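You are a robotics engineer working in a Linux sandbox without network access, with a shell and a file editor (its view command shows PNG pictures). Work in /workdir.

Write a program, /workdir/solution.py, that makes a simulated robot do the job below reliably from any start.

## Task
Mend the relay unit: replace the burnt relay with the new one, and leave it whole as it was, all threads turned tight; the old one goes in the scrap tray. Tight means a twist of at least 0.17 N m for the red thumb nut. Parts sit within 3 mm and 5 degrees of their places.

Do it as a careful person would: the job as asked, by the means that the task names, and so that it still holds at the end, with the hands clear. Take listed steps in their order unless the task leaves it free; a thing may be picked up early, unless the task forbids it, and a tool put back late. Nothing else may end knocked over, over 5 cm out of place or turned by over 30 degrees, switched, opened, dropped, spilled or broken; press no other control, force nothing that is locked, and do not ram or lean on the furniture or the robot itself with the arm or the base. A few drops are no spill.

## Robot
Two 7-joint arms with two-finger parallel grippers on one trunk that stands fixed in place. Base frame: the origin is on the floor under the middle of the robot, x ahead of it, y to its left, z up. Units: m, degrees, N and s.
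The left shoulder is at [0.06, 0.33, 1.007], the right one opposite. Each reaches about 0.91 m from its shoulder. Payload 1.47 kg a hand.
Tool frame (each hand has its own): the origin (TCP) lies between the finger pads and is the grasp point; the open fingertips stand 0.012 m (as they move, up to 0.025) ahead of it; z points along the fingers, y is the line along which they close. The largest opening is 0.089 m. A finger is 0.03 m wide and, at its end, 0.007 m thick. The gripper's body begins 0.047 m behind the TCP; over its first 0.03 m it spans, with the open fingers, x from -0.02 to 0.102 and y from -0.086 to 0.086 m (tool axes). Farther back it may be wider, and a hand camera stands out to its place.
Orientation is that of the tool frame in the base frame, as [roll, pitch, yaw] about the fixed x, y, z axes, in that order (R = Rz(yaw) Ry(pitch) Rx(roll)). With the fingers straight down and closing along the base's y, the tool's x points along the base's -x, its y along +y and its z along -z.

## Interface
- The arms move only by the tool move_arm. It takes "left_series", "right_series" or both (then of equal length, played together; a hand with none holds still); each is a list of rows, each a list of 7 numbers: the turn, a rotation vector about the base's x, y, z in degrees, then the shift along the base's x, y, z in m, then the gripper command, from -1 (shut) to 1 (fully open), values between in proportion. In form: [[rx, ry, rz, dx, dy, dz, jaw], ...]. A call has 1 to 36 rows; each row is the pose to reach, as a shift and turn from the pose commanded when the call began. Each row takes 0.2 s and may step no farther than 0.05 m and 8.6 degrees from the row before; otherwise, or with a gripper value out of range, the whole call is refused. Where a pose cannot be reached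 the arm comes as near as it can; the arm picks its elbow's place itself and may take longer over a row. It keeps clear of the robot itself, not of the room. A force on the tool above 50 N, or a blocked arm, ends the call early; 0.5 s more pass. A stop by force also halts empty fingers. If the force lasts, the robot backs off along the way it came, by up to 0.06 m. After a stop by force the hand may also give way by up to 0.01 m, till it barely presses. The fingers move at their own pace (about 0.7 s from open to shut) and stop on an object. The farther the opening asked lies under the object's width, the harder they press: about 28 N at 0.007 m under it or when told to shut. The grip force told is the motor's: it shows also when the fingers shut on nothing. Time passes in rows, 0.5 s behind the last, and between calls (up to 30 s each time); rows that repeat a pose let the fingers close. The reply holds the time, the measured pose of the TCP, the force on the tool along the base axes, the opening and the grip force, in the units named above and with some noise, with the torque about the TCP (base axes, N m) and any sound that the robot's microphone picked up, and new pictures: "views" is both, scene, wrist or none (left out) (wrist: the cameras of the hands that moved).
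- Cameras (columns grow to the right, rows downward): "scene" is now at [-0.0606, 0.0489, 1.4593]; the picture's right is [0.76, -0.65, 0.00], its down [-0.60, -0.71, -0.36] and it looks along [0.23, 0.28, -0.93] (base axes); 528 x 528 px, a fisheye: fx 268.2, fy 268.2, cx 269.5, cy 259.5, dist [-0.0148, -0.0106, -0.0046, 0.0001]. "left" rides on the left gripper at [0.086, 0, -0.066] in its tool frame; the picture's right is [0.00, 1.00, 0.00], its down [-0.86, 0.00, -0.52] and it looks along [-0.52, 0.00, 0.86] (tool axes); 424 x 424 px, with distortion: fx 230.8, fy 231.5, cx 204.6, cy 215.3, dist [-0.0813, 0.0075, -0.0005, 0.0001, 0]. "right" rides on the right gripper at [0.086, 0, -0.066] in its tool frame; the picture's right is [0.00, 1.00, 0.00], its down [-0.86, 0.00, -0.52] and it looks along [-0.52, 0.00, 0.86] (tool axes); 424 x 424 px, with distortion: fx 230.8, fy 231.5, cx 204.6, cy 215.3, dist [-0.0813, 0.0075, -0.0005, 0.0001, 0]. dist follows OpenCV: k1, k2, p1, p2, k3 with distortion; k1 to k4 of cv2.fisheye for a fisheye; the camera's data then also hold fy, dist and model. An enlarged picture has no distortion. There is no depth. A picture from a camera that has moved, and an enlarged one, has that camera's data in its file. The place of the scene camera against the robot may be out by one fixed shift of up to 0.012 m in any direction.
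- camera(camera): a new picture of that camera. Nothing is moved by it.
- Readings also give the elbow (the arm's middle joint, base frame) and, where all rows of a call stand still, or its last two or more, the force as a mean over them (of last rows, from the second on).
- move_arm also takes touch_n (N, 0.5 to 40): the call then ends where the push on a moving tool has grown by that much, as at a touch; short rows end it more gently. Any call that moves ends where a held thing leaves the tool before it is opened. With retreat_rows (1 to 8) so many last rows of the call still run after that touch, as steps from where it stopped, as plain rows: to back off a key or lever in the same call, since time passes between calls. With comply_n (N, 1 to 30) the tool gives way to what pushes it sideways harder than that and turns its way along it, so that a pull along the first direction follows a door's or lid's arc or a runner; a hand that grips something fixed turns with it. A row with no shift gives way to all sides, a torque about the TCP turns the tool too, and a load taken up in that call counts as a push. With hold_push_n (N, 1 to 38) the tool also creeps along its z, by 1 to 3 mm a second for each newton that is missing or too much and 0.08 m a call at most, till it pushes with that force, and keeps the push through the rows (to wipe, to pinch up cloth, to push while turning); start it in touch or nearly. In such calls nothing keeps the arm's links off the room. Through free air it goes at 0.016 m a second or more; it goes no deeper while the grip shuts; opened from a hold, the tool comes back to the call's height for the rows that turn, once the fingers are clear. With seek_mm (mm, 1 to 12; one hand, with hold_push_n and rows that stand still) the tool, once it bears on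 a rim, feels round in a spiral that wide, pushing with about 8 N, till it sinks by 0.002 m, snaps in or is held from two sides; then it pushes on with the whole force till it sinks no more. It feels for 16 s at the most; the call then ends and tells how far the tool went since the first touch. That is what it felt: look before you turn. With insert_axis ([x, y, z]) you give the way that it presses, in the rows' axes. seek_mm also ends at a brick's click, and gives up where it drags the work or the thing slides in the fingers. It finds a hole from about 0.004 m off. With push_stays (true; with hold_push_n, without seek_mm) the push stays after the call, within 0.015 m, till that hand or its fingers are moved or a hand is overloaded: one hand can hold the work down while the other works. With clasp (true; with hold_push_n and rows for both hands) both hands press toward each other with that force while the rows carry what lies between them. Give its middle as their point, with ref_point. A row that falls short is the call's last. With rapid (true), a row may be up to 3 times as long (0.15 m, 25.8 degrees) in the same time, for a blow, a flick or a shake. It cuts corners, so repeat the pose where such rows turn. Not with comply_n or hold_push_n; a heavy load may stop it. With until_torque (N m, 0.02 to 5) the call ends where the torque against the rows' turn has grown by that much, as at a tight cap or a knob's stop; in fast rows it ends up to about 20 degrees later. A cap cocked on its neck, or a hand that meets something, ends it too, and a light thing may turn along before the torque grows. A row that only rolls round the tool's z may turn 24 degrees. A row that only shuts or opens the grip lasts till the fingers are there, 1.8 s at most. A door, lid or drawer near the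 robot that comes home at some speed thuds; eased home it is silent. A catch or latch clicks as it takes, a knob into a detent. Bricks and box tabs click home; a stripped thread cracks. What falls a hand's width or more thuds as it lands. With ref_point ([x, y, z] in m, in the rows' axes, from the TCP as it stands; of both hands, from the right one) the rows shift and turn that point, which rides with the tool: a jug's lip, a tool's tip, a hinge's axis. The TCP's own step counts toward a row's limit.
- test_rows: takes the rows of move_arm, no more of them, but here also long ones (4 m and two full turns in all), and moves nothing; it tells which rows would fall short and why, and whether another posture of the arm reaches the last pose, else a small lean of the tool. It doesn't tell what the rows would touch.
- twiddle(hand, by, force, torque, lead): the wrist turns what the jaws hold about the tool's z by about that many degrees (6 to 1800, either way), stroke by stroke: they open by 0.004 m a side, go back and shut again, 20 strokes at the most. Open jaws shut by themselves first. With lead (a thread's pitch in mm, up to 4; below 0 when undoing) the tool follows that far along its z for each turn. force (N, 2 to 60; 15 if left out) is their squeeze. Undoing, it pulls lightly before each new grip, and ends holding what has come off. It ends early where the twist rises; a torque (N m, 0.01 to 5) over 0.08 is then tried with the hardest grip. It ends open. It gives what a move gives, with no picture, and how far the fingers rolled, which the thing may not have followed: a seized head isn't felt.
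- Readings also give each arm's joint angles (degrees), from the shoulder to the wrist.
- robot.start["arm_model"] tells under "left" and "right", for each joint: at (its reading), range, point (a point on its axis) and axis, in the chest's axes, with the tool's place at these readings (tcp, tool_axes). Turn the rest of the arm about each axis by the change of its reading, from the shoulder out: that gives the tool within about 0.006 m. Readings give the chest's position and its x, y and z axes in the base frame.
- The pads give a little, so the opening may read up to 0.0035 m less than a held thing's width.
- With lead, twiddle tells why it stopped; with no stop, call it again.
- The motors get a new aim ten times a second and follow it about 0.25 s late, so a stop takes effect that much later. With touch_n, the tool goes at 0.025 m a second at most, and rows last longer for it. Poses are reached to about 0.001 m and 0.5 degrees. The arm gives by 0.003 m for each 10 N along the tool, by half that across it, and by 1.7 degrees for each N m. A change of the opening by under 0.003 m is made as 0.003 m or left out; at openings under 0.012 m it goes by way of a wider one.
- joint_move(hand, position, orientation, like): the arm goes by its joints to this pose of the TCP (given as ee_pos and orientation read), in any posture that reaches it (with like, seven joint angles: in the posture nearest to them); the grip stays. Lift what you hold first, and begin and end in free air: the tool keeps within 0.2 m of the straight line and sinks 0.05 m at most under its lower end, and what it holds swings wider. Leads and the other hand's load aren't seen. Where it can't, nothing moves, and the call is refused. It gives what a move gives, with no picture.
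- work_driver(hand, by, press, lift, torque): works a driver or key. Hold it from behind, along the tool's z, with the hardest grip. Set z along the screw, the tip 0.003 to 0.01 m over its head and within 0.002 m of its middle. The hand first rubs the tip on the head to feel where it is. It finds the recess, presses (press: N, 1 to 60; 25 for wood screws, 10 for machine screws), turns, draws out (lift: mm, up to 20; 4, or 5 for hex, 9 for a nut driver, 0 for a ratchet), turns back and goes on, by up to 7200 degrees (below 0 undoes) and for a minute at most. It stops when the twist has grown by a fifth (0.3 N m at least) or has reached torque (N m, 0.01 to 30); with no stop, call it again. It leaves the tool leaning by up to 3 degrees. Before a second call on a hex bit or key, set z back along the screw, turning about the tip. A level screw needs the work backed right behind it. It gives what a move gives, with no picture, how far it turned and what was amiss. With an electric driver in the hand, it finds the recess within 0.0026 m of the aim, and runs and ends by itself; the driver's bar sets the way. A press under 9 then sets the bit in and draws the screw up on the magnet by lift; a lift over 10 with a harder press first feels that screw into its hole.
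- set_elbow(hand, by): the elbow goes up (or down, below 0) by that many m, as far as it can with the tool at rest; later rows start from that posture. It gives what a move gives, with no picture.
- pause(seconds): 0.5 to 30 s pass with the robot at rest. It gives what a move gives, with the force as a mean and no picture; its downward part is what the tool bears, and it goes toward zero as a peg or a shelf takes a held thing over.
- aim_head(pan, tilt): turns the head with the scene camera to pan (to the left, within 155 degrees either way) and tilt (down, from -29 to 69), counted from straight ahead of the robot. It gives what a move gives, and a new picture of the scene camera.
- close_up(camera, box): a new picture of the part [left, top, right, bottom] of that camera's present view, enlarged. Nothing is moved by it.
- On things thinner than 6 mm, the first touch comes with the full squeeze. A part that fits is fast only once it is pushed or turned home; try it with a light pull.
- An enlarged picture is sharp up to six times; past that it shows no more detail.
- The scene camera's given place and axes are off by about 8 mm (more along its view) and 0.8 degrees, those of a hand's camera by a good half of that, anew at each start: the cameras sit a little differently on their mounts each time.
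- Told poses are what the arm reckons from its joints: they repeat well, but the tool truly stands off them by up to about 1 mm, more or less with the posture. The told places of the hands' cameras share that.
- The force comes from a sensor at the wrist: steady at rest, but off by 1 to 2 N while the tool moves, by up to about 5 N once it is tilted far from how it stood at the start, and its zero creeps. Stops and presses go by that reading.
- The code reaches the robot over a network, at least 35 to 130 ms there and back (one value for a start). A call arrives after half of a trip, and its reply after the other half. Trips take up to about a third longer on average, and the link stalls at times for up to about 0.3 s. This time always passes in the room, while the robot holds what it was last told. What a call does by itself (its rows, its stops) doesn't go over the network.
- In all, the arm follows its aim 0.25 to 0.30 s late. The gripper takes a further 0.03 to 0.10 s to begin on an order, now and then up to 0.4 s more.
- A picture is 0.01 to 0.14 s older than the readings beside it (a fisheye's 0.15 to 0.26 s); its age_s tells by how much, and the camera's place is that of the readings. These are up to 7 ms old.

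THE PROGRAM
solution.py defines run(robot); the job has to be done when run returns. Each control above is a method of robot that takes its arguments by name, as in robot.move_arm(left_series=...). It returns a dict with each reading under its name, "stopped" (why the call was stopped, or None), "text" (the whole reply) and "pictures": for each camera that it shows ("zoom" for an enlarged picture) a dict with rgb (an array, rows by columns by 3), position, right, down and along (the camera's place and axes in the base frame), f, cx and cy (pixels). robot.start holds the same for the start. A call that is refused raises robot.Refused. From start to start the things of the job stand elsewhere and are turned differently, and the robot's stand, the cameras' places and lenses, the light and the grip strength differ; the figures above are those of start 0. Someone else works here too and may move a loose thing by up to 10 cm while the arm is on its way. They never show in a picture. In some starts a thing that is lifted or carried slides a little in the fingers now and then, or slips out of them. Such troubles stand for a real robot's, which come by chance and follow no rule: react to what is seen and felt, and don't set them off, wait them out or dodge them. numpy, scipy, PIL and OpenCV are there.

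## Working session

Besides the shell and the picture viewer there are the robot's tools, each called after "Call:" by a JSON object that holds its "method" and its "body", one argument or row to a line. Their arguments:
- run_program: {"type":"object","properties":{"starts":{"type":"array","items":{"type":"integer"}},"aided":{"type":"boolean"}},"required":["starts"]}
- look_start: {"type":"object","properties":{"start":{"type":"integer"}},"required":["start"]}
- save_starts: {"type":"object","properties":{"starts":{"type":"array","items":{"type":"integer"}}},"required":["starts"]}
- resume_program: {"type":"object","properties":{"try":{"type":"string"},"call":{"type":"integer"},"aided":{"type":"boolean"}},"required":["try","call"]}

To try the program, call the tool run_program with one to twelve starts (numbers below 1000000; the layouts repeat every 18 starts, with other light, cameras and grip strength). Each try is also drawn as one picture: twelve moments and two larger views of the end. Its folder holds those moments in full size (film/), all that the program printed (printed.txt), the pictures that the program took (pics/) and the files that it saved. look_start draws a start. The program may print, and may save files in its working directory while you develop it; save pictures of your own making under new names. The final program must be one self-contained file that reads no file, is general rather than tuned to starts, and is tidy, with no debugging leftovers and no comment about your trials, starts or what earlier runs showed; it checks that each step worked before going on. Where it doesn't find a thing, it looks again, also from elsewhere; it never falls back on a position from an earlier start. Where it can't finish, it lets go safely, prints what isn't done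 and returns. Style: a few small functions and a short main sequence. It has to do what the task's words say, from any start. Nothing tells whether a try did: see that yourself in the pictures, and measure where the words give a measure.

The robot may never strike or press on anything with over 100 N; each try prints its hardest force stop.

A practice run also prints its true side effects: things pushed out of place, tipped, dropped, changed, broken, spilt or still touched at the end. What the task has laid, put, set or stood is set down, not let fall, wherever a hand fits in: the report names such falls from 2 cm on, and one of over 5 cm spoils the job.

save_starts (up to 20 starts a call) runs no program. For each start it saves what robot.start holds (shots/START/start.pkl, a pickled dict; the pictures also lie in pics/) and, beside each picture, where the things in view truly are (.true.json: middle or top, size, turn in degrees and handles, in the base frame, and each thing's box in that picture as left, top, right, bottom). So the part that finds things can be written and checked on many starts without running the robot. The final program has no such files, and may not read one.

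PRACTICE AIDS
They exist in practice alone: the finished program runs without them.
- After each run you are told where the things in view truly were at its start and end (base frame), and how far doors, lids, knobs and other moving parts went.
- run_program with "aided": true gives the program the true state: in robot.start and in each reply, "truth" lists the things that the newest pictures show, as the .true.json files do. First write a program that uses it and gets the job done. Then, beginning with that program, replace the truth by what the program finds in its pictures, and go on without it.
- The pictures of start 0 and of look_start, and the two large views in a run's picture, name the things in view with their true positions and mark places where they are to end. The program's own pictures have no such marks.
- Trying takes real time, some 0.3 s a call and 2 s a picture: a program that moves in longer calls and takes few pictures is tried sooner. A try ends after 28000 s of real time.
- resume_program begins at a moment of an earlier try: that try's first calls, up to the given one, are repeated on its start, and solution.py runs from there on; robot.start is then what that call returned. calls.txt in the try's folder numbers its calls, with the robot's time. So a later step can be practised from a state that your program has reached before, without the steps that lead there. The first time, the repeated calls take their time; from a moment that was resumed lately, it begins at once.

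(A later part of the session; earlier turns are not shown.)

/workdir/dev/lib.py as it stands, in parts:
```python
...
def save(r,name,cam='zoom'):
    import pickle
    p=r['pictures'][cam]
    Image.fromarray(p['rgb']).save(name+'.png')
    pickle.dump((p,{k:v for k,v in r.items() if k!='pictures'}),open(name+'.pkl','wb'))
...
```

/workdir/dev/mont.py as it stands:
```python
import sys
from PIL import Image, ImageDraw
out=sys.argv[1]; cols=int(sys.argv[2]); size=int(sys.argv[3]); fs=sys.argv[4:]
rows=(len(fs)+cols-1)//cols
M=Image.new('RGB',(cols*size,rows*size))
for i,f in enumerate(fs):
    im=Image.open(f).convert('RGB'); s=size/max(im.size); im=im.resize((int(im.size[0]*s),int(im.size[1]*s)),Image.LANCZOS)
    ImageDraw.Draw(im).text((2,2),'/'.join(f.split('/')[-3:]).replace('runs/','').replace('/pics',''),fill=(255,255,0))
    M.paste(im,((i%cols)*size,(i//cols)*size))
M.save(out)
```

View /workdir/dev/m.png

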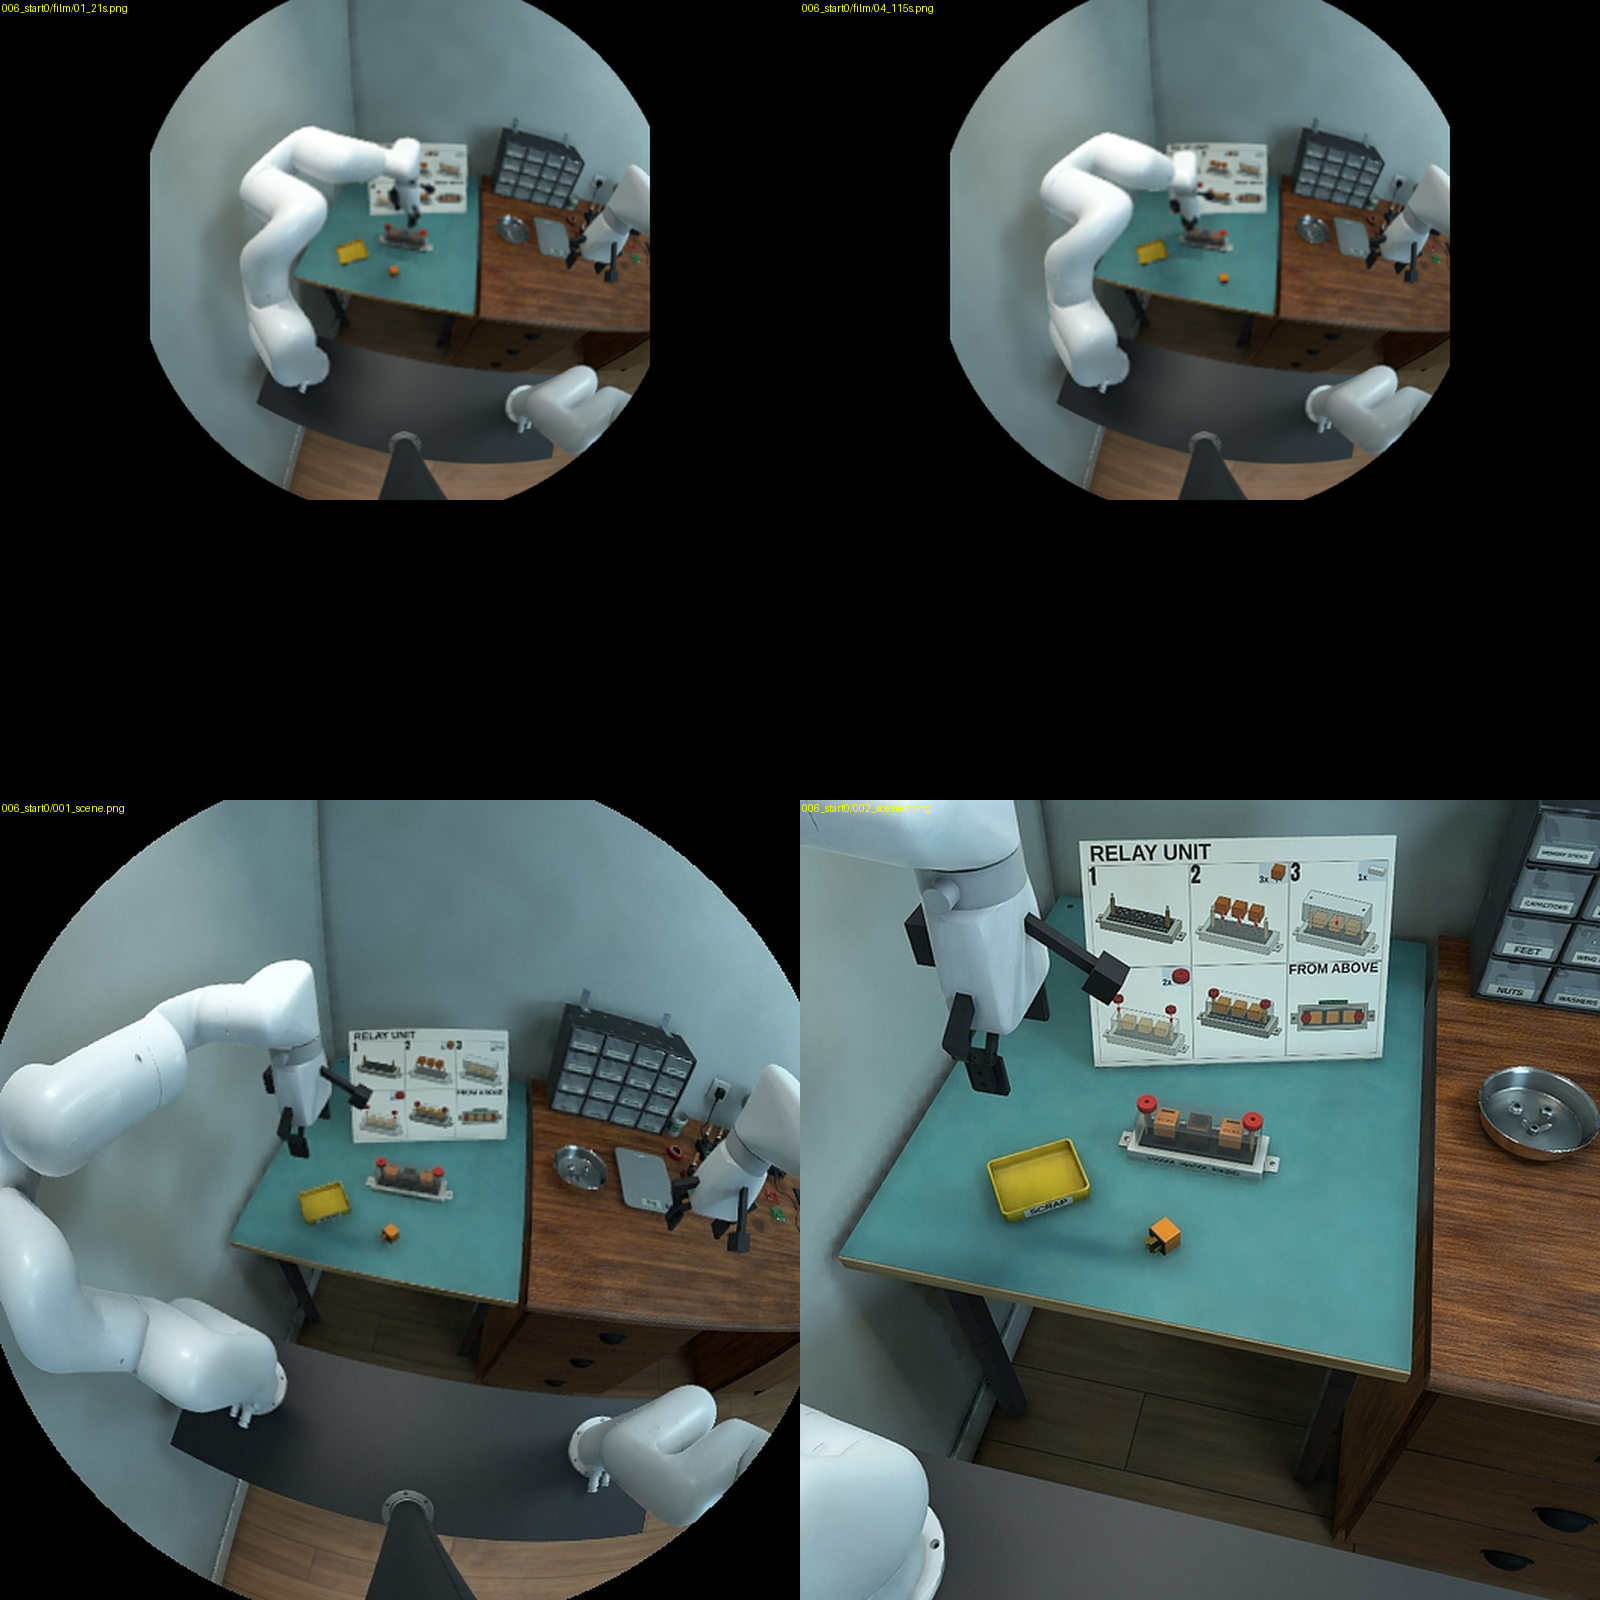

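```bash
mkdir -p /workdir/dev/src; cd /workdir; cat > dev/src/a_see.py <<'E'
"""Mend the relay unit: nuts off, cover off, swap the relay, cover on, nuts tight.

Places are in metres in the base frame, angles in degrees. A tool's attitude is (yaw, tilt, roll):
at (0, 0, 0) the fingers point down and close along y, and the camera is on the robot's side.
"""
import itertools
from collections import namedtuple

import cv2
import numpy as np
from scipy import ndimage, optimize
from scipy.spatial.transform import Rotation

X, Y, Z = np.eye(3)
BENCH = 0.74            # rough height of the bench; it is measured by touch
STUD_SPACING = 0.134
SOCKET_SPACING = 0.042
NUT_LEVEL = 0.074       # middles of the parts on the whole unit, over the bench
COVER_LEVEL = 0.0435
RELAY_LEVEL = 0.0475

Pose = namedtuple('Pose', 'pos rot')
Kind = namedtuple('Kind', 'name corners colour rests width')


def turn(yaw, tilt=0, roll=0):
    return Rotation.from_euler('ZYX', [yaw, tilt, roll], degrees=True)


def heading(vector):
    return np.degrees(np.arctan2(vector[1], vector[0]))


def apart(a, b):
    return np.linalg.norm((a - b)[:2])


def at_height(point, z):
    return np.array([point[0], point[1], z])


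def box(length, width, low, high):
    return np.array(list(itertools.product((-length / 2, length / 2), (-width / 2, width / 2), (low, high))))


def cylinder(radius, low, high):
    return np.array([[radius * np.cos(a), radius * np.sin(a), z]
                     for a in np.linspace(0, 2 * np.pi, 20, endpoint=False) for z in (low, high)])


def placed(points, pose):
    return pose.rot.apply(points) + pose.pos


# A kind's rests are the ways it can lie: (tilt, roll, height of its middle), the upright one first.
RELAY_RESTS = [(0, 0, 0.0245), (90, 0, 0.014), (180, 0, 0.0125)]
NUT = Kind('nut', cylinder(0.012, -0.007, 0.007), 'red', [(0, 0, 0.007), (90, 0, 0.012)], 0.024)
NEW = Kind('new relay', box(0.0275, 0.0275, -0.01, 0.0123), 'orange', RELAY_RESTS, 0.028)
BURNT = Kind('burnt relay', box(0.0275, 0.0275, -0.0125, 0.0123), 'sooty', RELAY_RESTS, 0.028)
COVER = Kind('cover', box(0.156, 0.052, -0.0235, 0.0235), 'clear', [(0, 0, 0.0235), (0, 90, 0.026)], 0.052)
TRAY = Kind('tray', box(0.107, 0.087, -0.011, 0.011), 'yellow', [(0, 0, 0.011)], None)
BLADES = box(0.014, 0.014, -0.023, -0.015)


# ---------------------------------------------------------------- seeing

class View:
    """An enlarged picture with its camera, corrected by the measured error of the camera's mount."""

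    def __init__(self, picture, mount):
        self.picture = picture
        told = np.array([picture['right'], picture['down'], picture['along']])
        self.axes = Rotation.from_rotvec(mount[:3]).as_matrix() @ told
        self.eye = picture['position'] + mount[3:] @ told
        self.focal = picture['f']
        self.centre = np.array([picture['cx'], picture['cy']])

    def project(self, points):
        local = (points - self.eye) @ self.axes.T
        return self.centre + self.focal * local[..., :2] / np.maximum(local[..., 2:], 0.01)

    def onto(self, pixel, z):
        ray = np.append((pixel - self.centre) / self.focal, 1) @ self.axes
        return self.eye + ray * (z - self.eye[2]) / ray[2]

    def scale(self, point):
        """Pixels per metre at a point."""
        return self.focal / max((point - self.eye) @ self.axes[2], 0.01)

    def colours(self, bench_tint):
        """Masks from 0 to 1. The clear cover shows only by making the teal bench less teal."""
        rgb = cv2.GaussianBlur(self.picture['rgb'].astype(np.float32), (0, 0), 0.9)
        hue, saturation, value = np.moveaxis(cv2.cvtColor(rgb, cv2.COLOR_RGB2HSV), 2, 0)
        hue = (hue + 90) % 360 - 90
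        tint = tint_of(rgb) - bench_tint
        masks = {'red': (hue > -25) & (hue < 13) & (saturation > 0.35),
                 'orange': (hue > 14) & (hue < 40) & (saturation > 0.3),
                 'yellow': (hue > 40) & (hue < 80) & (saturation > 0.35),
                 'sooty': (hue > -30) & (hue < 40) & (saturation < 0.65) & (value < 90),
                 'teal': (hue > 140) & (hue < 215) & (tint < 0.09),
                 'pale': (tint > 0.22) & (saturation < 0.3) & (value > 75),
                 'film': (tint > 0.08) & (tint < 0.24) & (value > 50),
                 'clear': np.clip((tint + 0.02) / 0.17, 0, 1)}
        self.masks = {name: mask.astype(np.float32) for name, mask in masks.items()}
        self.masks['value'] = value
        return self

    def read(self, colour, points):
        return sample(self.masks[colour], self.project(points))


def tint_of(rgb):
    return 2 * (rgb[..., 0] + 1.0) / (rgb[..., 1] + 2.0 + rgb[..., 2])


def sample(image, pixels):
    return ndimage.map_coordinates(image, [pixels[..., 1], pixels[..., 0]], order=1, mode='nearest')


def outline_match(image, pixels, reach):
    """How much more the image holds just inside the pixels' hull than just outside it, from -1 to 1."""
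    hull = pixels[cv2.convexHull(pixels.astype(np.float32), returnPoints=False)[:, 0]]
    edges = np.roll(hull, -1, axis=0) - hull
    lengths = np.linalg.norm(edges, axis=1)
    outward = (edges[:, ::-1] * [1, -1] / lengths[:, None])[:, None]
    points = hull[:, None] + edges[:, None] * np.linspace(0.04, 0.96, 12)[:, None]
    inside, outside = sample(image, np.array([points - reach * outward, points + reach * outward]))
    return (inside - outside).mean(axis=1) @ lengths / lengths.sum()


def fit(kind, view, pose, shifts, turns, reaches=(0.004, 0.0015, 0.0006)):
    """Shift and turn a pose along the given axes till the thing's outline lies on the picture's."""
    radius = np.linalg.norm(kind.corners, axis=1).max()
    shifts, turns = np.reshape(shifts, (-1, 3)), np.reshape(turns, (-1, 3))

    def moved(step):
        return Pose(pose.pos + step[:len(shifts)] @ shifts,
                    Rotation.from_rotvec(step[len(shifts):] @ turns / radius) * pose.rot)

    for reach in reaches:
        pixels = max(reach * view.scale(pose.pos), 1.5)
        image = cv2.GaussianBlur(view.masks[kind.colour], (0, 0), 0.6 * pixels)
        simplex = reach * np.eye(len(shifts) + len(turns) + 1)[:, 1:]
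        best = optimize.minimize(lambda step: -outline_match(image, view.project(placed(kind.corners, moved(step))), pixels),
                                 simplex[0], method='Nelder-Mead',
                                 options={'initial_simplex': simplex, 'xatol': reach / 25, 'fatol': 1, 'maxfev': 250})
        pose = moved(best.x)
    return pose, -best.fun


def blobs(kind, view, level):
    """Places at that height where the picture has a patch of the kind's colour and about its size."""
    mask = view.masks['film' if kind is COVER else kind.colour]
    size = np.sort(np.ptp(kind.corners, axis=0))
    span = int(np.clip(0.25 * size[0] * view.scale(view.onto(np.array(mask.shape) / 2, level)), 2, 15))
    mask = cv2.morphologyEx(mask.astype(np.uint8), cv2.MORPH_OPEN, np.ones((span, span)))
    _, _, stats, middles = cv2.connectedComponentsWithStats(mask)
    found = []
    for area, middle in zip(stats[1:, cv2.CC_STAT_AREA], middles[1:]):
        point = view.onto(middle, level)
        if 0.25 < area / (size[1] * size[2] * view.scale(point) ** 2) < 3:
            found.append(point)
    return found


def resting_pose(kind, view, point, floor):
    """The way and the place in which a thing near the point lies on the floor, and how well that fits."""
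    pixels = 0.004 * view.scale(point)
    image = cv2.GaussianBlur(view.masks[kind.colour], (0, 0), 0.6 * pixels)
    results = []
    for tilt, roll, height in kind.rests:
        pos = view.onto(view.project(point), floor + height)
        guesses = [Pose(pos, turn(yaw, tilt, roll)) for yaw in range(0, 180, 10)]
        guess = max(guesses, key=lambda g: outline_match(image, view.project(placed(kind.corners, g)), pixels))
        guess, _ = fit(kind, view, guess, [X, Y], [Z], (0.008, 0.004) if kind in (COVER, TRAY) else (0.003,))
        middle = placed(kind.corners, guess).mean(axis=0)
        for yaw in (0, 90, 180, 270) if tilt == 90 else (0,):
            rot = turn(yaw) * guess.rot
            pose = Pose(at_height(middle - rot.apply(kind.corners.mean(axis=0)), floor + height), rot)
            pose, score = fit(kind, view, pose, [X, Y], [Z], (0.0015, 0.0006))
            results.append((score + blade_bonus(kind, view, pose), score, pose))
    _, score, pose = max(results, key=lambda result: result[0])
    return pose, score


def blade_bonus(kind, view, pose):
    """A relay's body looks alike from several sides; its brass blades tell how it lies."""
    if kind.rests is not RELAY_RESTS:
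        return 0
    blades = np.array(list(itertools.product(*np.linspace(BLADES[0], BLADES[-1], 5).T)))
    return 0.5 * view.read('yellow', placed(blades, pose)).mean()
E
cat > dev/tl.py <<'E'
import sys,glob,pickle,time,importlib.util
import numpy as np, cv2
from PIL import Image
np.set_printoptions(suppress=True,precision=4,linewidth=200)
src=''.join(open(f).read() for f in sorted(glob.glob('/workdir/dev/src/*.py')))
exec(compile(src,'src','exec'),globals())
def load(f): return pickle.load(open(f,'rb'))
def btint(d):
    rgb=load(glob.glob(d+'/*survey.pkl')[0])['pic']['rgb'].astype(float); t=tint_of(rgb); return np.median(t[(t<0.75)&(rgb[...,1]>50)])
def draw(view,items,size=300,colour=None):
    im=view.picture['rgb'].copy()
    if colour: im=(im*0.6+view.masks[colour][...,None]*100).astype(np.uint8)
    for pts,c in items:
        h=cv2.convexHull((view.project(pts)*16).astype(np.int32)); cv2.polylines(im,[h],True,c,1,cv2.LINE_AA,4)
    return cv2.resize(im,(size,size),interpolation=cv2.INTER_AREA)
def sheet(ims,cols,name='dev/m.png'):
    while len(ims)%cols: ims.append(np.zeros_like(ims[0]))
    Image.fromarray(np.vstack([np.hstack(ims[i:i+cols]) for i in range(0,len(ims),cols)])).save('/workdir/'+name)
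E
cat > dev/t_cal.py <<'E'
from tl import *
M={}
for d in sorted(glob.glob('runs/00[67]_*')):
    fs=sorted(glob.glob(d+'/*cal.pkl')); bt=btint(d); obs=[]
    T=[np.array(t['centre']) for t in load(fs[0])['truth']+load(fs[1])['truth'] if t['name']=='red thumb nut']
    U=np.array([t for t in load(fs[0])['truth'] if t['name']=='clear relay cover'][0]['centre']); nuts=[at_height(U+s*0.067*Y,0.814) for s in (1,-1)]
    sc=[]
    for k,f in enumerate(fs):
        v=View(load(f)['pic'],np.zeros(6)).colours(bt)
        p=min(blobs(NUT,v,0.814),key=lambda p:apart(p,nuts[k%2]))
        ray=(p-v.eye)/np.linalg.norm(p-v.eye)
        pose,s=fit(NUT,v,Pose(p,turn(0)),[X,Y,ray],[]); sc.append(s)
        obs.append((v.picture,k%2,v.project(pose.pos),np.linalg.norm(pose.pos-v.eye)))
    def res(x,full=False):
        out=[];dd=[]
        for pic,i,px,dist in obs:
            v=View(pic,x[:6]); p=np.array([*x[6+2*i:8+2*i],0.814]); out+=list((v.project(p)-px)/v.scale(p)); dd.append(dist-np.linalg.norm(p-v.eye))
        if full: return np.array(out),np.array(dd)
        return np.r_[out,x[:3]*0.01,x[3:6]*0.02]
    r=optimize.least_squares(res,np.r_[np.zeros(6),nuts[0][:2],nuts[1][:2]],x_scale=0.01)
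    x=r.x; e,dd=res(x,True); M[d]=x[:6]
    print(d[5:].ljust(12),np.degrees(x[:3]).round(2),(x[3:6]*1e3).round(1),'err',((x[6:]-np.r_[nuts[0][:2],nuts[1][:2]])*1e3).round(2),'rms',(e.std()*1e3).round(3),'dist',(dd*1e3).round(1),np.round(min(sc),2))
pickle.dump(M,open('dev/mounts.pkl','wb'))
E
time PYTHONPATH=dev python3 dev/t_cal.py
```

```text
Traceback (most recent call last):
  File "/workdir/dev/t_cal.py", line 1, in <module>
    from tl import *
  File "/workdir/dev/tl.py", line 2, in <module>
    import numpy as np, cv2
ModuleNotFoundError: No module named 'cv2'

real	0m0.164s
user	0m0.195s
sys	0m0.024s
```

```bash
cd /workdir; time python3 dev/t_cal.py
```

```text
006_start0   [-0.3  -0.49 -0.28] [-6.9  2.2 -5.7] err [-0.44  4.55  0.18 -5.08] rms 0.245 dist [ 1.7  3.3  8.9 -8.5  7.6 -5.7] 0.55
006_start14  [-0.06 -0.87 -0.69] [-6.1 -2.3  6. ] err [ 1.16 -0.13  0.8  -0.51] rms 0.277 dist [15.9 15.9 23.4  2.5 22.2  6. ] 0.56
006_start15  [-0.13  0.14  0.2 ] [0.1 2.9 1.4] err [-0.9  -1.52  0.23 -2.48] rms 0.108 dist [13.8 13.2 21.4  1.  20.   4.9] 0.56
006_start2   [-0.43 -0.08 -0.19] [-4.1  1.1  6.1] err [-0.98 -0.79 -0.61  0.25] rms 0.145 dist [18.1 17.5 25.8  2.6 22.8  6.9] 0.56
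007_start1   [-0.07  0.28  0.25] [ 2.2 -0.2 -0.2] err [-0.92 -1.06 -0.86 -0.1 ] rms 0.116 dist [17.3 17.8 25.3  2.6 24.4  5.8] 0.54
007_start10  [-0.12 -0.64 -0.43] [ 2.3 -0.1 -5.4] err [ 1.01  0.16  0.47 -1.53] rms 0.115 dist [14.  14.4 22.4  1.5 19.9  2.3] 0.55
007_start11  [-0.59  0.04  0.12] [0.5 3.  1.5] err [ 0.23  0.08 -0.11  2.54] rms 0.122 dist [18.8 18.8 26.8  5.2 25.5  8.6] 0.55
007_start13  [ 0.47 -0.49 -0.58] [-3.  -0.7  6.2] err [ 0.59 -0.91 -0.13 -1.79] rms 0.251 dist [14.5 15.5 24.6  1.6 23.9  4.7] 0.52
007_start17  [-0.42 -0.28  0.06] [ 5.5 -2.9  2. ] err [ 1.03  0.77  0.3  -2.36] rms 0.077 dist [11.3 12.4 18.9  0.2 18.5  2.7] 0.55
007_start3   [-1.24 -0.1  -0.  ] [ 3.1 -0.4  1.6] err [ 0.3   2.58  0.72 -0.73] rms 0.107 dist [12.4 12.4 19.9 -0.5 17.1  1.9] 0.55
007_start4   [-0.42  0.44  0.21] [ 0.  -0.1 -0.6] err [ 0.79 -0.36 -0.26 -1.47] rms 0.082 dist [15.1 13.9 24.3  1.1 20.6  4.7] 0.54
007_start5   [-0.11  0.2   0.06] [-0.2 -6.  -2.6] err [ 0.03  5.39 -1.11 -5.36] rms 0.057 dist [ 4.1  4.3 10.2 -7.3  9.2 -4.4] 0.53
007_start6   [-0.28 -0.23 -0.21] [-0.2 -0.3 -6.4] err [ 2.02  6.78  0.95 -6.38] rms 0.122 dist [ -0.7  -0.1   4.4 -10.2   4.8  -7.2] 0.55
007_start7   [0.49 0.14 0.05] [-1.8 -0.3  1.7] err [ 0.31 -1.74  0.44  1.47] rms 0.089 dist [20.2 19.8 29.9  6.  29.1 10.5] 0.54
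007_start8   [-0.33  0.18  0.04] [-3.   0.5 -1.7] err [ 1.04  4.43  0.48 -2.88] rms 0.051 dist [ 6.7  6.9 13.8 -5.  13.7 -2. ] 0.55
007_start9   [-0.28 -0.25 -0.25] [ 1.7 -4.2  4.7] err [-0.67 -2.04 -0.43  1.56] rms 0.234 dist [21.3 22.9 31.9  7.5 31.   9.6] 0.53
real	0m4.942s
user	0m4.899s
sys	0m0.163s
```

```bash
cd /workdir; cat > dev/t_x.py <<'E'
from tl import *
ims=[]
for d in ['runs/007_start5','runs/007_start7']:
    fs=sorted(glob.glob(d+'/*cal.pkl')); bt=btint(d)
    print([t for t in load(fs[0])['truth'] if 'nut' in t['name'] or 'cover' in t['name']])
    U=np.array([t for t in load(fs[0])['truth'] if t['name']=='clear relay cover'][0]['centre']); nuts=[at_height(U+s*0.067*Y,0.814) for s in (1,-1)]
    for k,f in enumerate(fs[:4]):
        v=View(load(f)['pic'],np.zeros(6)).colours(bt)
        p=min(blobs(NUT,v,0.814),key=lambda p:apart(p,nuts[k%2]))
        ray=(p-v.eye)/np.linalg.norm(p-v.eye)
        pose,s=fit(NUT,v,Pose(p,turn(0)),[X,Y,ray],[])
        ims.append(draw(v,[(placed(NUT.corners,pose),(0,255,0)),(placed(cylinder(0.0027,0.007,0.007),pose),(0,255,255))],424,'red'))
sheet(ims,4)
E
python3 dev/t_x.py
```

```text
[{'name': 'clear relay cover', 'centre': [0.55, 0.1, 0.783], 'size': [0.156, 0.052, 0.047], 'yaw': -90.0, 'tilt': 0, 'foot_top_z': [0.76, 0.807]}, {'name': 'red thumb nut', 'centre': [0.55, 0.167, 0.814], 'size': [0.025, 0.024, 0.014], 'yaw': -90.0, 'tilt': 0, 'foot_top_z': [0.807, 0.821]}, {'name': 'red thumb nut', 'centre': [0.55, 0.033, 0.814], 'size': [0.025, 0.024, 0.014], 'yaw': -90.0, 'tilt': 0, 'foot_top_z': [0.807, 0.821]}, {'name': 'wing nut', 'centre': [0.652, -0.32, 0.784], 'size': [0.038, 0.012, 0.019], 'yaw': -90.0, 'tilt': 0, 'foot_top_z': [0.774, 0.793]}, {'name': 'nut', 'centre': [0.688, -0.3, 0.778], 'size': [0.019, 0.016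, 0.008], 'yaw': -80.0, 'tilt': 0, 'foot_top_z': [0.774, 0.782]}]
[{'name': 'clear relay cover', 'centre': [0.7, 0.1, 0.783], 'size': [0.156, 0.052, 0.047], 'yaw': -90.0, 'tilt': 0, 'foot_top_z': [0.76, 0.807]}, {'name': 'red thumb nut', 'centre': [0.7, 0.167, 0.814], 'size': [0.025, 0.024, 0.014], 'yaw': -90.0, 'tilt': 0, 'foot_top_z': [0.807, 0.821]}, {'name': 'red thumb nut', 'centre': [0.7, 0.033, 0.814], 'size': [0.025, 0.024, 0.014], 'yaw': -90.0, 'tilt': 0, 'foot_top_z': [0.807, 0.821]}, {'name': 'nut', 'centre': [0.838, -0.3, 0.778], 'size': [0.019, 0.016, 0.008], 'yaw': -80.0, 'tilt': 0, 'foot_top_z': [0.774, 0.782]}]
```

View /workdir/dev/m.png

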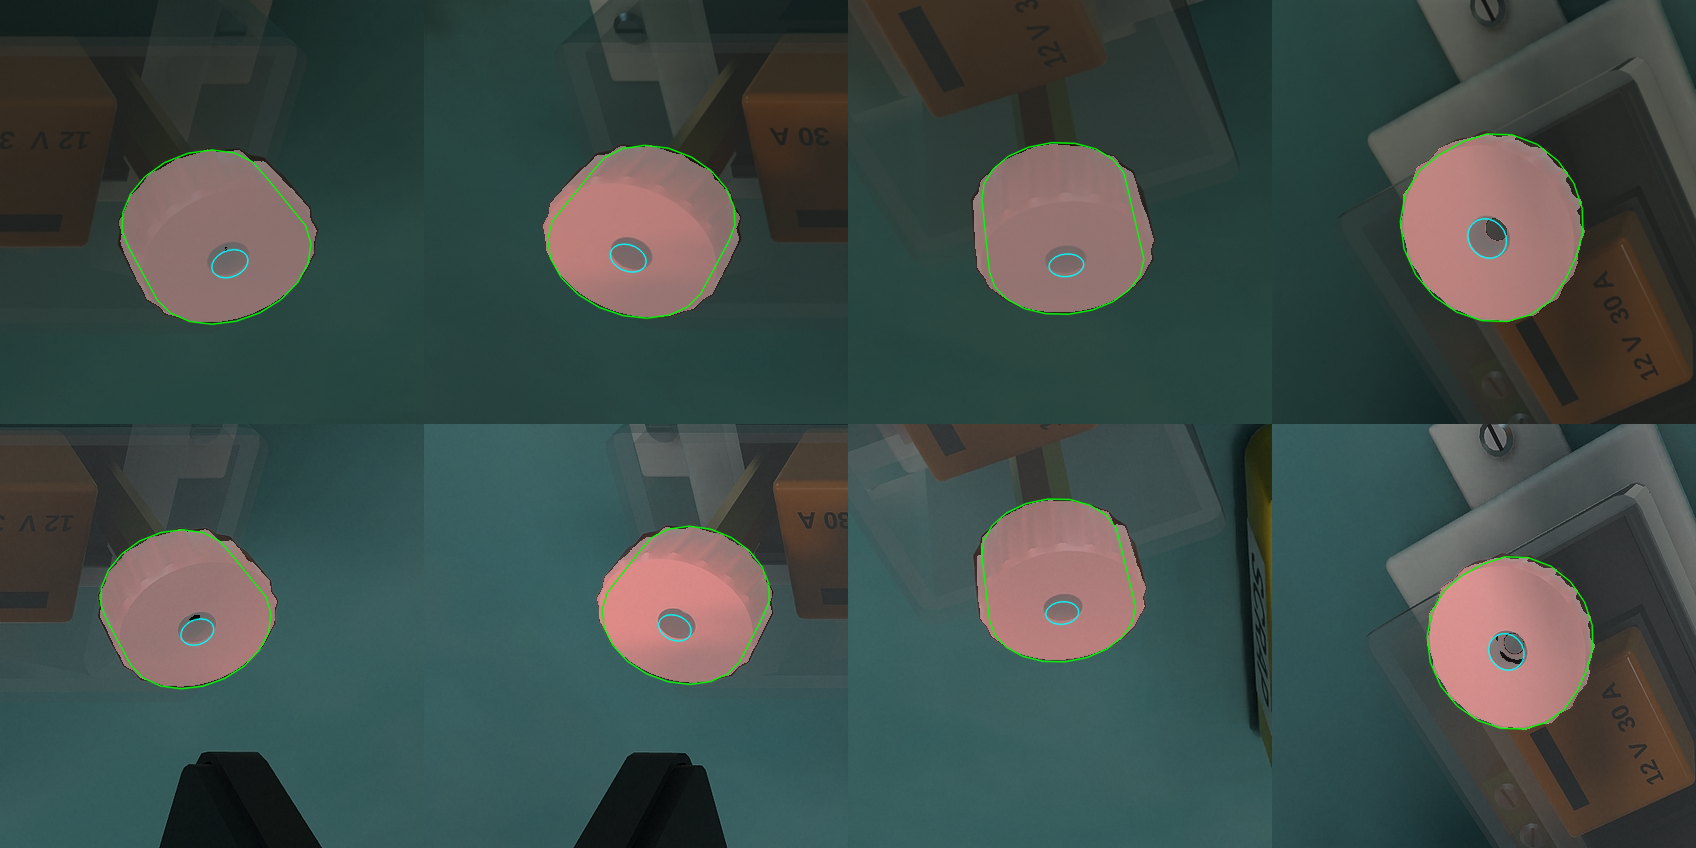

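```bash
cd /workdir; cat > dev/t_cal.py <<'E'
from tl import *
import sys
M={}
for (r_,lo) in eval(sys.argv[1]):
  K=NUT._replace(corners=cylinder(r_,lo,0.007)); S=[];D=[];E=[];RM=[]
  for d in sorted(glob.glob('runs/00[67]_*')):
    fs=sorted(glob.glob(d+'/*cal.pkl')); bt=btint(d); obs=[]
    U=np.array([t for t in load(fs[0])['truth'] if t['name']=='clear relay cover'][0]['centre']); nuts=[at_height(U+s*0.067*Y,0.814) for s in (1,-1)]
    sc=[]
    for k,f in enumerate(fs):
        v=View(load(f)['pic'],np.zeros(6)).colours(bt)
        p=min(blobs(K,v,0.814),key=lambda p:apart(p,nuts[k%2]))
        ray=(p-v.eye)/np.linalg.norm(p-v.eye)
        pose,s=fit(K,v,Pose(p,turn(0)),[X,Y,ray],[]); sc.append(s)
        obs.append((v.picture,k%2,v.project(pose.pos),np.linalg.norm(pose.pos-v.eye)))
    def res(x,full=False):
        out=[];dd=[]
        for pic,i,px,dist in obs:
            v=View(pic,x[:6]); p=np.array([*x[6:8],0.814])+turn(np.degrees(x[8])).apply(Y)*0.067*(1-2*i); out+=list((v.project(p)-px)/v.scale(p)); dd.append(dist-np.linalg.norm(p-v.eye))
        if full: return np.array(out),np.array(dd)
        return np.r_[out,x[:3]*0.02,x[3:6]*0.04]
    r=optimize.least_squares(res,np.r_[np.zeros(6),U[:2],0],x_scale=0.01)
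    x=r.x; e,dd=res(x,True); M[d]=x[:6]; S+=sc; D.append(dd); E.append(np.r_[(x[6:8]-U[:2])*1e3,np.degrees(x[8])]); RM.append(e.std())
    if len(sys.argv)>2: print(d[5:].ljust(12),np.degrees(x[:3]).round(2),(x[3:6]*1e3).round(1),'err',E[-1].round(2),'rms',(e.std()*1e3).round(3),'dist',(dd*1e3).round(1),np.round(min(sc),2))
  print(r_,lo,'score',np.mean(S).round(3),'dist',(np.mean(D,0)*1e3).round(1),'err',np.mean(E,0).round(2),np.std(E,0).round(2),'rms',np.mean(RM)*1e3)
pickle.dump(M,open('dev/mounts.pkl','wb'))
E
python3 dev/t_cal.py "[(0.012,-0.004),(0.012,-0.003),(0.012,-0.002),(0.012,-0.001),(0.012,0.0)]"
```

```text
0.012 -0.004 score 0.774 dist [4.6 4.3 6.5 0.  6.  1.3] err [ 0.03 -0.25  0.04] [0.63 0.82 0.25] rms 0.12315972171675094
0.012 -0.003 score 0.825 dist [ 1.7  1.2  2.1 -0.8  1.6  0.1] err [-0.   -0.25  0.06] [0.63 0.82 0.25] rms 0.12302567965039317
0.012 -0.002 score 0.851 dist [-1.1 -1.5 -1.9 -1.7 -2.2 -1.2] err [-0.01 -0.25  0.07] [0.63 0.82 0.25] rms 0.1239219185416896
0.012 -0.001 score 0.846 dist [-3.7 -4.3 -5.8 -2.6 -6.  -2.4] err [-0.02 -0.25  0.08] [0.63 0.82 0.25] rms 0.1265160843391941
0.012 0.0 score 0.81 dist [-6.4 -6.9 -9.8 -3.5 -9.8 -3.7] err [-0.03 -0.25  0.08] [0.63 0.82 0.25] rms 0.13013034469565174
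```

```bash
cd /workdir; python3 dev/t_cal.py "[(0.0122,-0.002)]" v;  grep -h "^-- touch" runs/007*/printed.txt | cut -c1-120; python3 dev/mont.py dev/m.png 3 600 runs/006_start0/{046_done,041_parked,043_nutheld}.png
```

```text
006_start0   [ 0.06 -0.23 -0.18] [-5.6  2.1  4.2] err [-0.38 -0.27  0.36] rms 0.217 dist [0.6 1.8 0.4 0.3 0.3 0.6] 0.83
006_start14  [ 0.25 -0.58 -0.47] [-5.1 -2.1  4.8] err [ 0.72 -0.28  0.09] rms 0.299 dist [1.8 1.5 1.  1.2 0.8 1.3] 0.8
006_start15  [0.31 0.27 0.22] [0.6 2.7 1.1] err [-0.51 -1.88  0.56] rms 0.147 dist [1.6 0.5 0.9 0.7 0.5 1.9] 0.8
006_start2   [ 0.    0.08 -0.06] [-3.5  1.   3.4] err [-1.04 -0.19  0.32] rms 0.125 dist [2.4 1.8 1.6 0.3 0.6 1.3] 0.82
007_start1   [0.25 0.36 0.29] [ 2.6 -0.  -3. ] err [-1.03 -0.54  0.09] rms 0.139 dist [ 1.   0.7 -0.1 -0.5 -0.3  0.1] 0.84
007_start10  [ 0.2  -0.45 -0.22] [ 2.9  0.1 -4.9] err [ 0.51 -0.68  0.04] rms 0.055 dist [ 1.8  0.4  1.2  0.6 -0.3  0.1] 0.83
007_start11  [-0.17  0.19  0.17] [ 1.1  2.8 -3. ] err [-0.16  1.38 -0.04] rms 0.123 dist [ 1.   0.8 -0.1  0.6 -0.4  1.5] 0.82
007_start13  [ 0.57 -0.27 -0.23] [-2.5 -0.   5.1] err [ 0.01 -1.52  0.14] rms 0.14 dist [1.4 0.8 2.1 0.1 1.7 0.7] 0.83
007_start17  [-0.13 -0.1   0.09] [ 5.9 -2.5  3.9] err [ 0.47 -0.8  -0.23] rms 0.029 dist [ 0.6 -0.  -0.2  0.3 -0.2  1.4] 0.81
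007_start3   [-0.76 -0.04  0.05] [ 3.3 -0.4  4. ] err [0.37 1.02 0.28] rms 0.151 dist [ 2.   1.2  0.9  0.6 -0.6  0.8] 0.81
007_start4   [-0.03  0.43  0.26] [ 0.1 -0.  -0.9] err [ 0.16 -0.81 -0.33] rms 0.08 dist [ 1.1  0.9  1.1  0.4 -0.4  1.1] 0.83
007_start5   [0.16 0.18 0.14] [-0.2 -4.7  7.6] err [-0.62  0.16 -0.3 ] rms 0.065 dist [1.4 1.  0.6 0.7 0.7 0.9] 0.83
007_start6   [-0.06 -0.05 -0.05] [0.4 0.6 6.4] err [ 1.25  0.19 -0.2 ] rms 0.125 dist [1.  0.4 0.2 0.2 0.4 1.2] 0.81
007_start7   [0.74 0.34 0.18] [-1.3 -0.1 -3.8] err [ 0.17 -0.17  0.29] rms 0.066 dist [1.2 0.4 1.5 0.5 1.4 1.7] 0.79
007_start8   [0.02 0.37 0.13] [-2.2  0.9  4.9] err [ 0.49  0.77 -0.11] rms 0.062 dist [1.6 1.1 0.9 0.4 1.5 1. ] 0.79
007_start9   [-0.08 -0.22 -0.09] [ 2.  -4.  -1.3] err [-0.63 -0.35  0.19] rms 0.168 dist [1.4 0.9 1.  0.8 1.1 0.5] 0.83
0.0122 -0.002 score 0.851 dist [1.4 0.9 0.8 0.4 0.4 1. ] err [-0.01 -0.25  0.07] [0.63 0.82 0.25] rms 0.124350125474587
-- touch t 24.8 [90.  -0.1  0.1] | ee_pos: [0.6003, 0.1502, 0.8315] | contact_force: [0.3, -0.3, -0.1] | wrist_torque: [
-- touch t 24.8 [90.2 -0.1  0.3] | ee_pos: [0.5501, 0.0996, 0.8313] | contact_force: [0.4, 0.1, 0.5] | wrist_torque: [-0
-- touch t 26.7 [90.1 -0.1  0. ] | ee_pos: [0.65, 0.1995, 0.8316] | contact_force: [0.5, 0.2, 0.5] | wrist_torque: [-0.0
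-- touch t 23.9 [89.8  0.3 -0. ] | ee_pos: [0.5998, 0.1, 0.8314] | contact_force: [0.0, 0.0, 0.5] | wrist_torque: [0.03,
-- touch t 24.4 [89.7  0.1 -0. ] | ee_pos: [0.5499, 0.1001, 0.8312] | contact_force: [-0.1, 0.0, 0.6] | wrist_torque: [0
-- touch t 25.9 [89.9  0.2 -0. ] | ee_pos: [0.5998, 0.1502, 0.8312] | contact_force: [0.1, 0.0, 0.4] | wrist_torque: [0.
-- touch t 26.9 [90.   0.   0.2] | ee_pos: [0.6506, 0.0994, 0.8313] | contact_force: [-0.1, -0.3, 0.5] | wrist_torque: [
-- touch t 23.7 [89.6  0.3  0.1] | ee_pos: [0.5505, 0.1, 0.8313] | contact_force: [-0.3, 0.0, 0.9] | wrist_torque: [0.02
-- touch t 25.4 [90.  0.  0.] | ee_pos: [0.6007, 0.1003, 0.8329] | contact_force: [-0.4, 0.3, 0.7] | wrist_torque: [-0.0
-- touch t 25.6 [89.9 -0.1 -0.1] | ee_pos: [0.7003, 0.0991, 0.832] | contact_force: [0.2, 0.2, 0.3] | wrist_torque: [-0.
-- touch t 25.0 [90.1  0.1 -0.1] | ee_pos: [0.5994, 0.1004, 0.831] | contact_force: [0.1, 0.0, 0.4] | wrist_torque: [0.0
-- touch t 29.0 [89.9  0.1  0.3] | ee_pos: [0.6503, 0.0999, 0.8318] | contact_force: [-0.1, 0.1, 0.5] | wrist_torque: [0
```

View /workdir/dev/m.png

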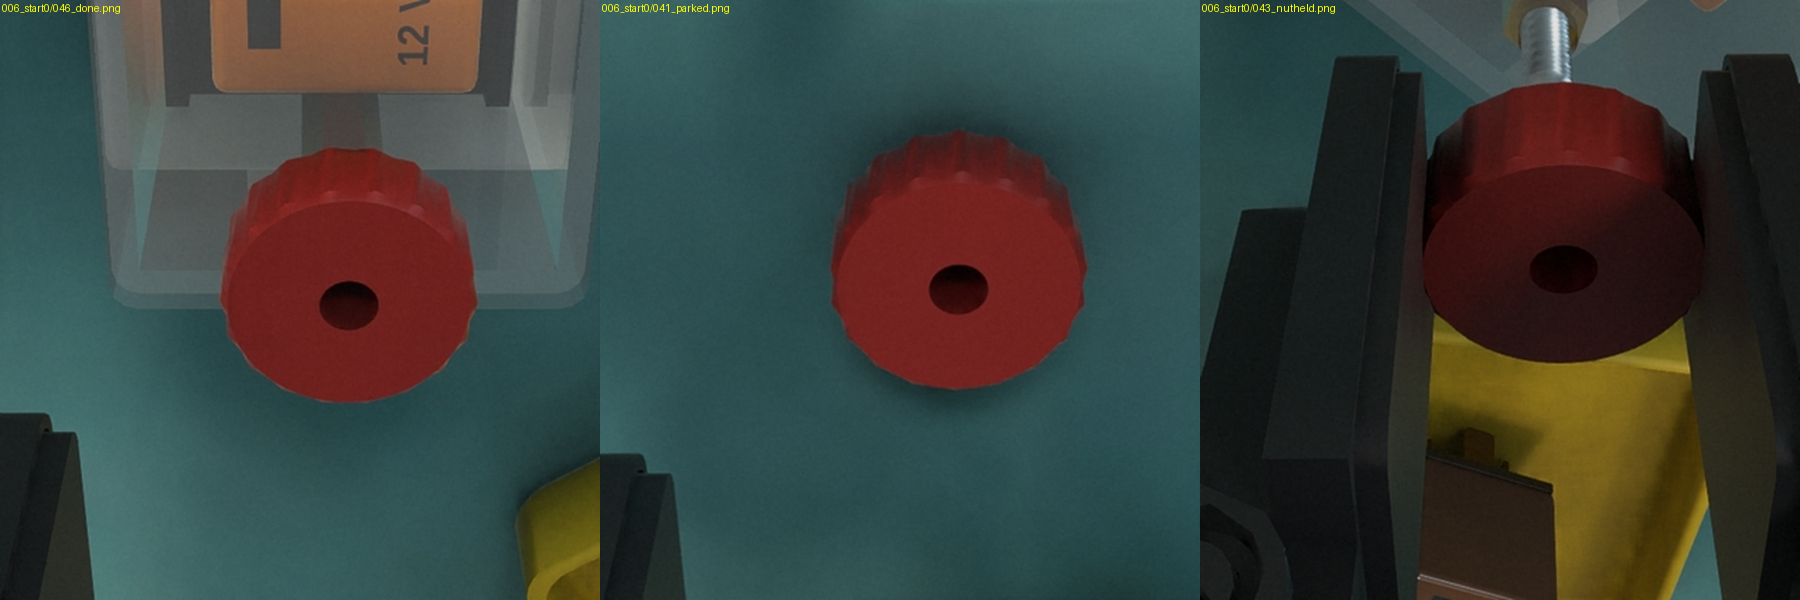

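```bash
cd /workdir; sed -i "s/cylinder(0.012, -0.007, 0.007), 'red'/cylinder(0.0121, -0.002, 0.007), 'red'/" dev/src/a_see.py; cat > dev/t_rel.py <<'E'
from tl import *
M=load('dev/mounts.pkl'); ims=[]
for d in sorted(glob.glob('runs/00[67]_*')):
    bt=btint(d)
    for f in sorted(glob.glob(d+'/*lying.pkl')+glob.glob(d+'/*standing.pkl')):
        D=load(f); v=View(D['pic'],M[d]).colours(bt)
        T=[t for t in D['truth'] if t['name']=='relay' and t['foot_top_z'][0]<0.75]
        if not T: continue
        T=T[0]; c=np.array(T['centre'])
        b=blobs(NEW,v,0.755)
        if not b: print(f,'none'); continue
        p=min(b,key=lambda p:apart(p,c)); t0=time.time()
        pose,s=resting_pose(NEW,v,p,0.74)
        ax=pose.rot.apply(-Z); mid=pose.pos+0.006*ax
        tilt=np.degrees(np.arccos(-ax[2])); dy=(heading(ax)-T['yaw']+180)%360-180 if 45<tilt<135 else (heading(pose.rot.apply(X))-T['yaw']+45)%90-45
        print(f[5:-4].ljust(26),((mid-c)*1e3).round(1),'tilt',round(tilt),T['tilt'],'dyaw',round(dy,1),'score',round(s,2),round(blade_bonus(NEW,v,pose),2),round(time.time()-t0,1))
        ims.append(draw(v,[(placed(NEW.corners,pose),(0,255,0)),(placed(BLADES,pose),(0,255,255))],230,'orange'))
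sheet(ims,8)
E
python3 dev/t_rel.py
```

```text
006_start0/010_lying       [-0.4 -0.5  0. ] tilt 90 90 dyaw -0.3 score 0.57 0.09 0.1
006_start0/011_lying       [ 0.4 -0.7  0. ] tilt 90 90 dyaw 0.1 score 0.78 0.02 0.1
006_start0/014_standing    [ 0.3 -1.4  0.5] tilt 0 0 dyaw -0.0 score 0.84 0.0 0.1/workdir/dev/t_rel.py:15: RuntimeWarning: invalid value encountered in arccos
  tilt=np.degrees(np.arccos(-ax[2])); dy=(heading(ax)-T['yaw']+180)%360-180 if 45<tilt<135 else (heading(pose.rot.apply(X))-T['yaw']+45)%90-45
Traceback (most recent call last):
  File "/workdir/dev/t_rel.py", line 16, in <module>
    print(f[5:-4].ljust(26),((mid-c)*1e3).round(1),'tilt',round(tilt),T['tilt'],'dyaw',round(dy,1),'score',round(s,2),round(blade_bonus(NEW,v,pose),2),round(time.time()-t0,1))
                                                          ~~~~~^^^^^^
ValueError: cannot convert float NaN to integer
```

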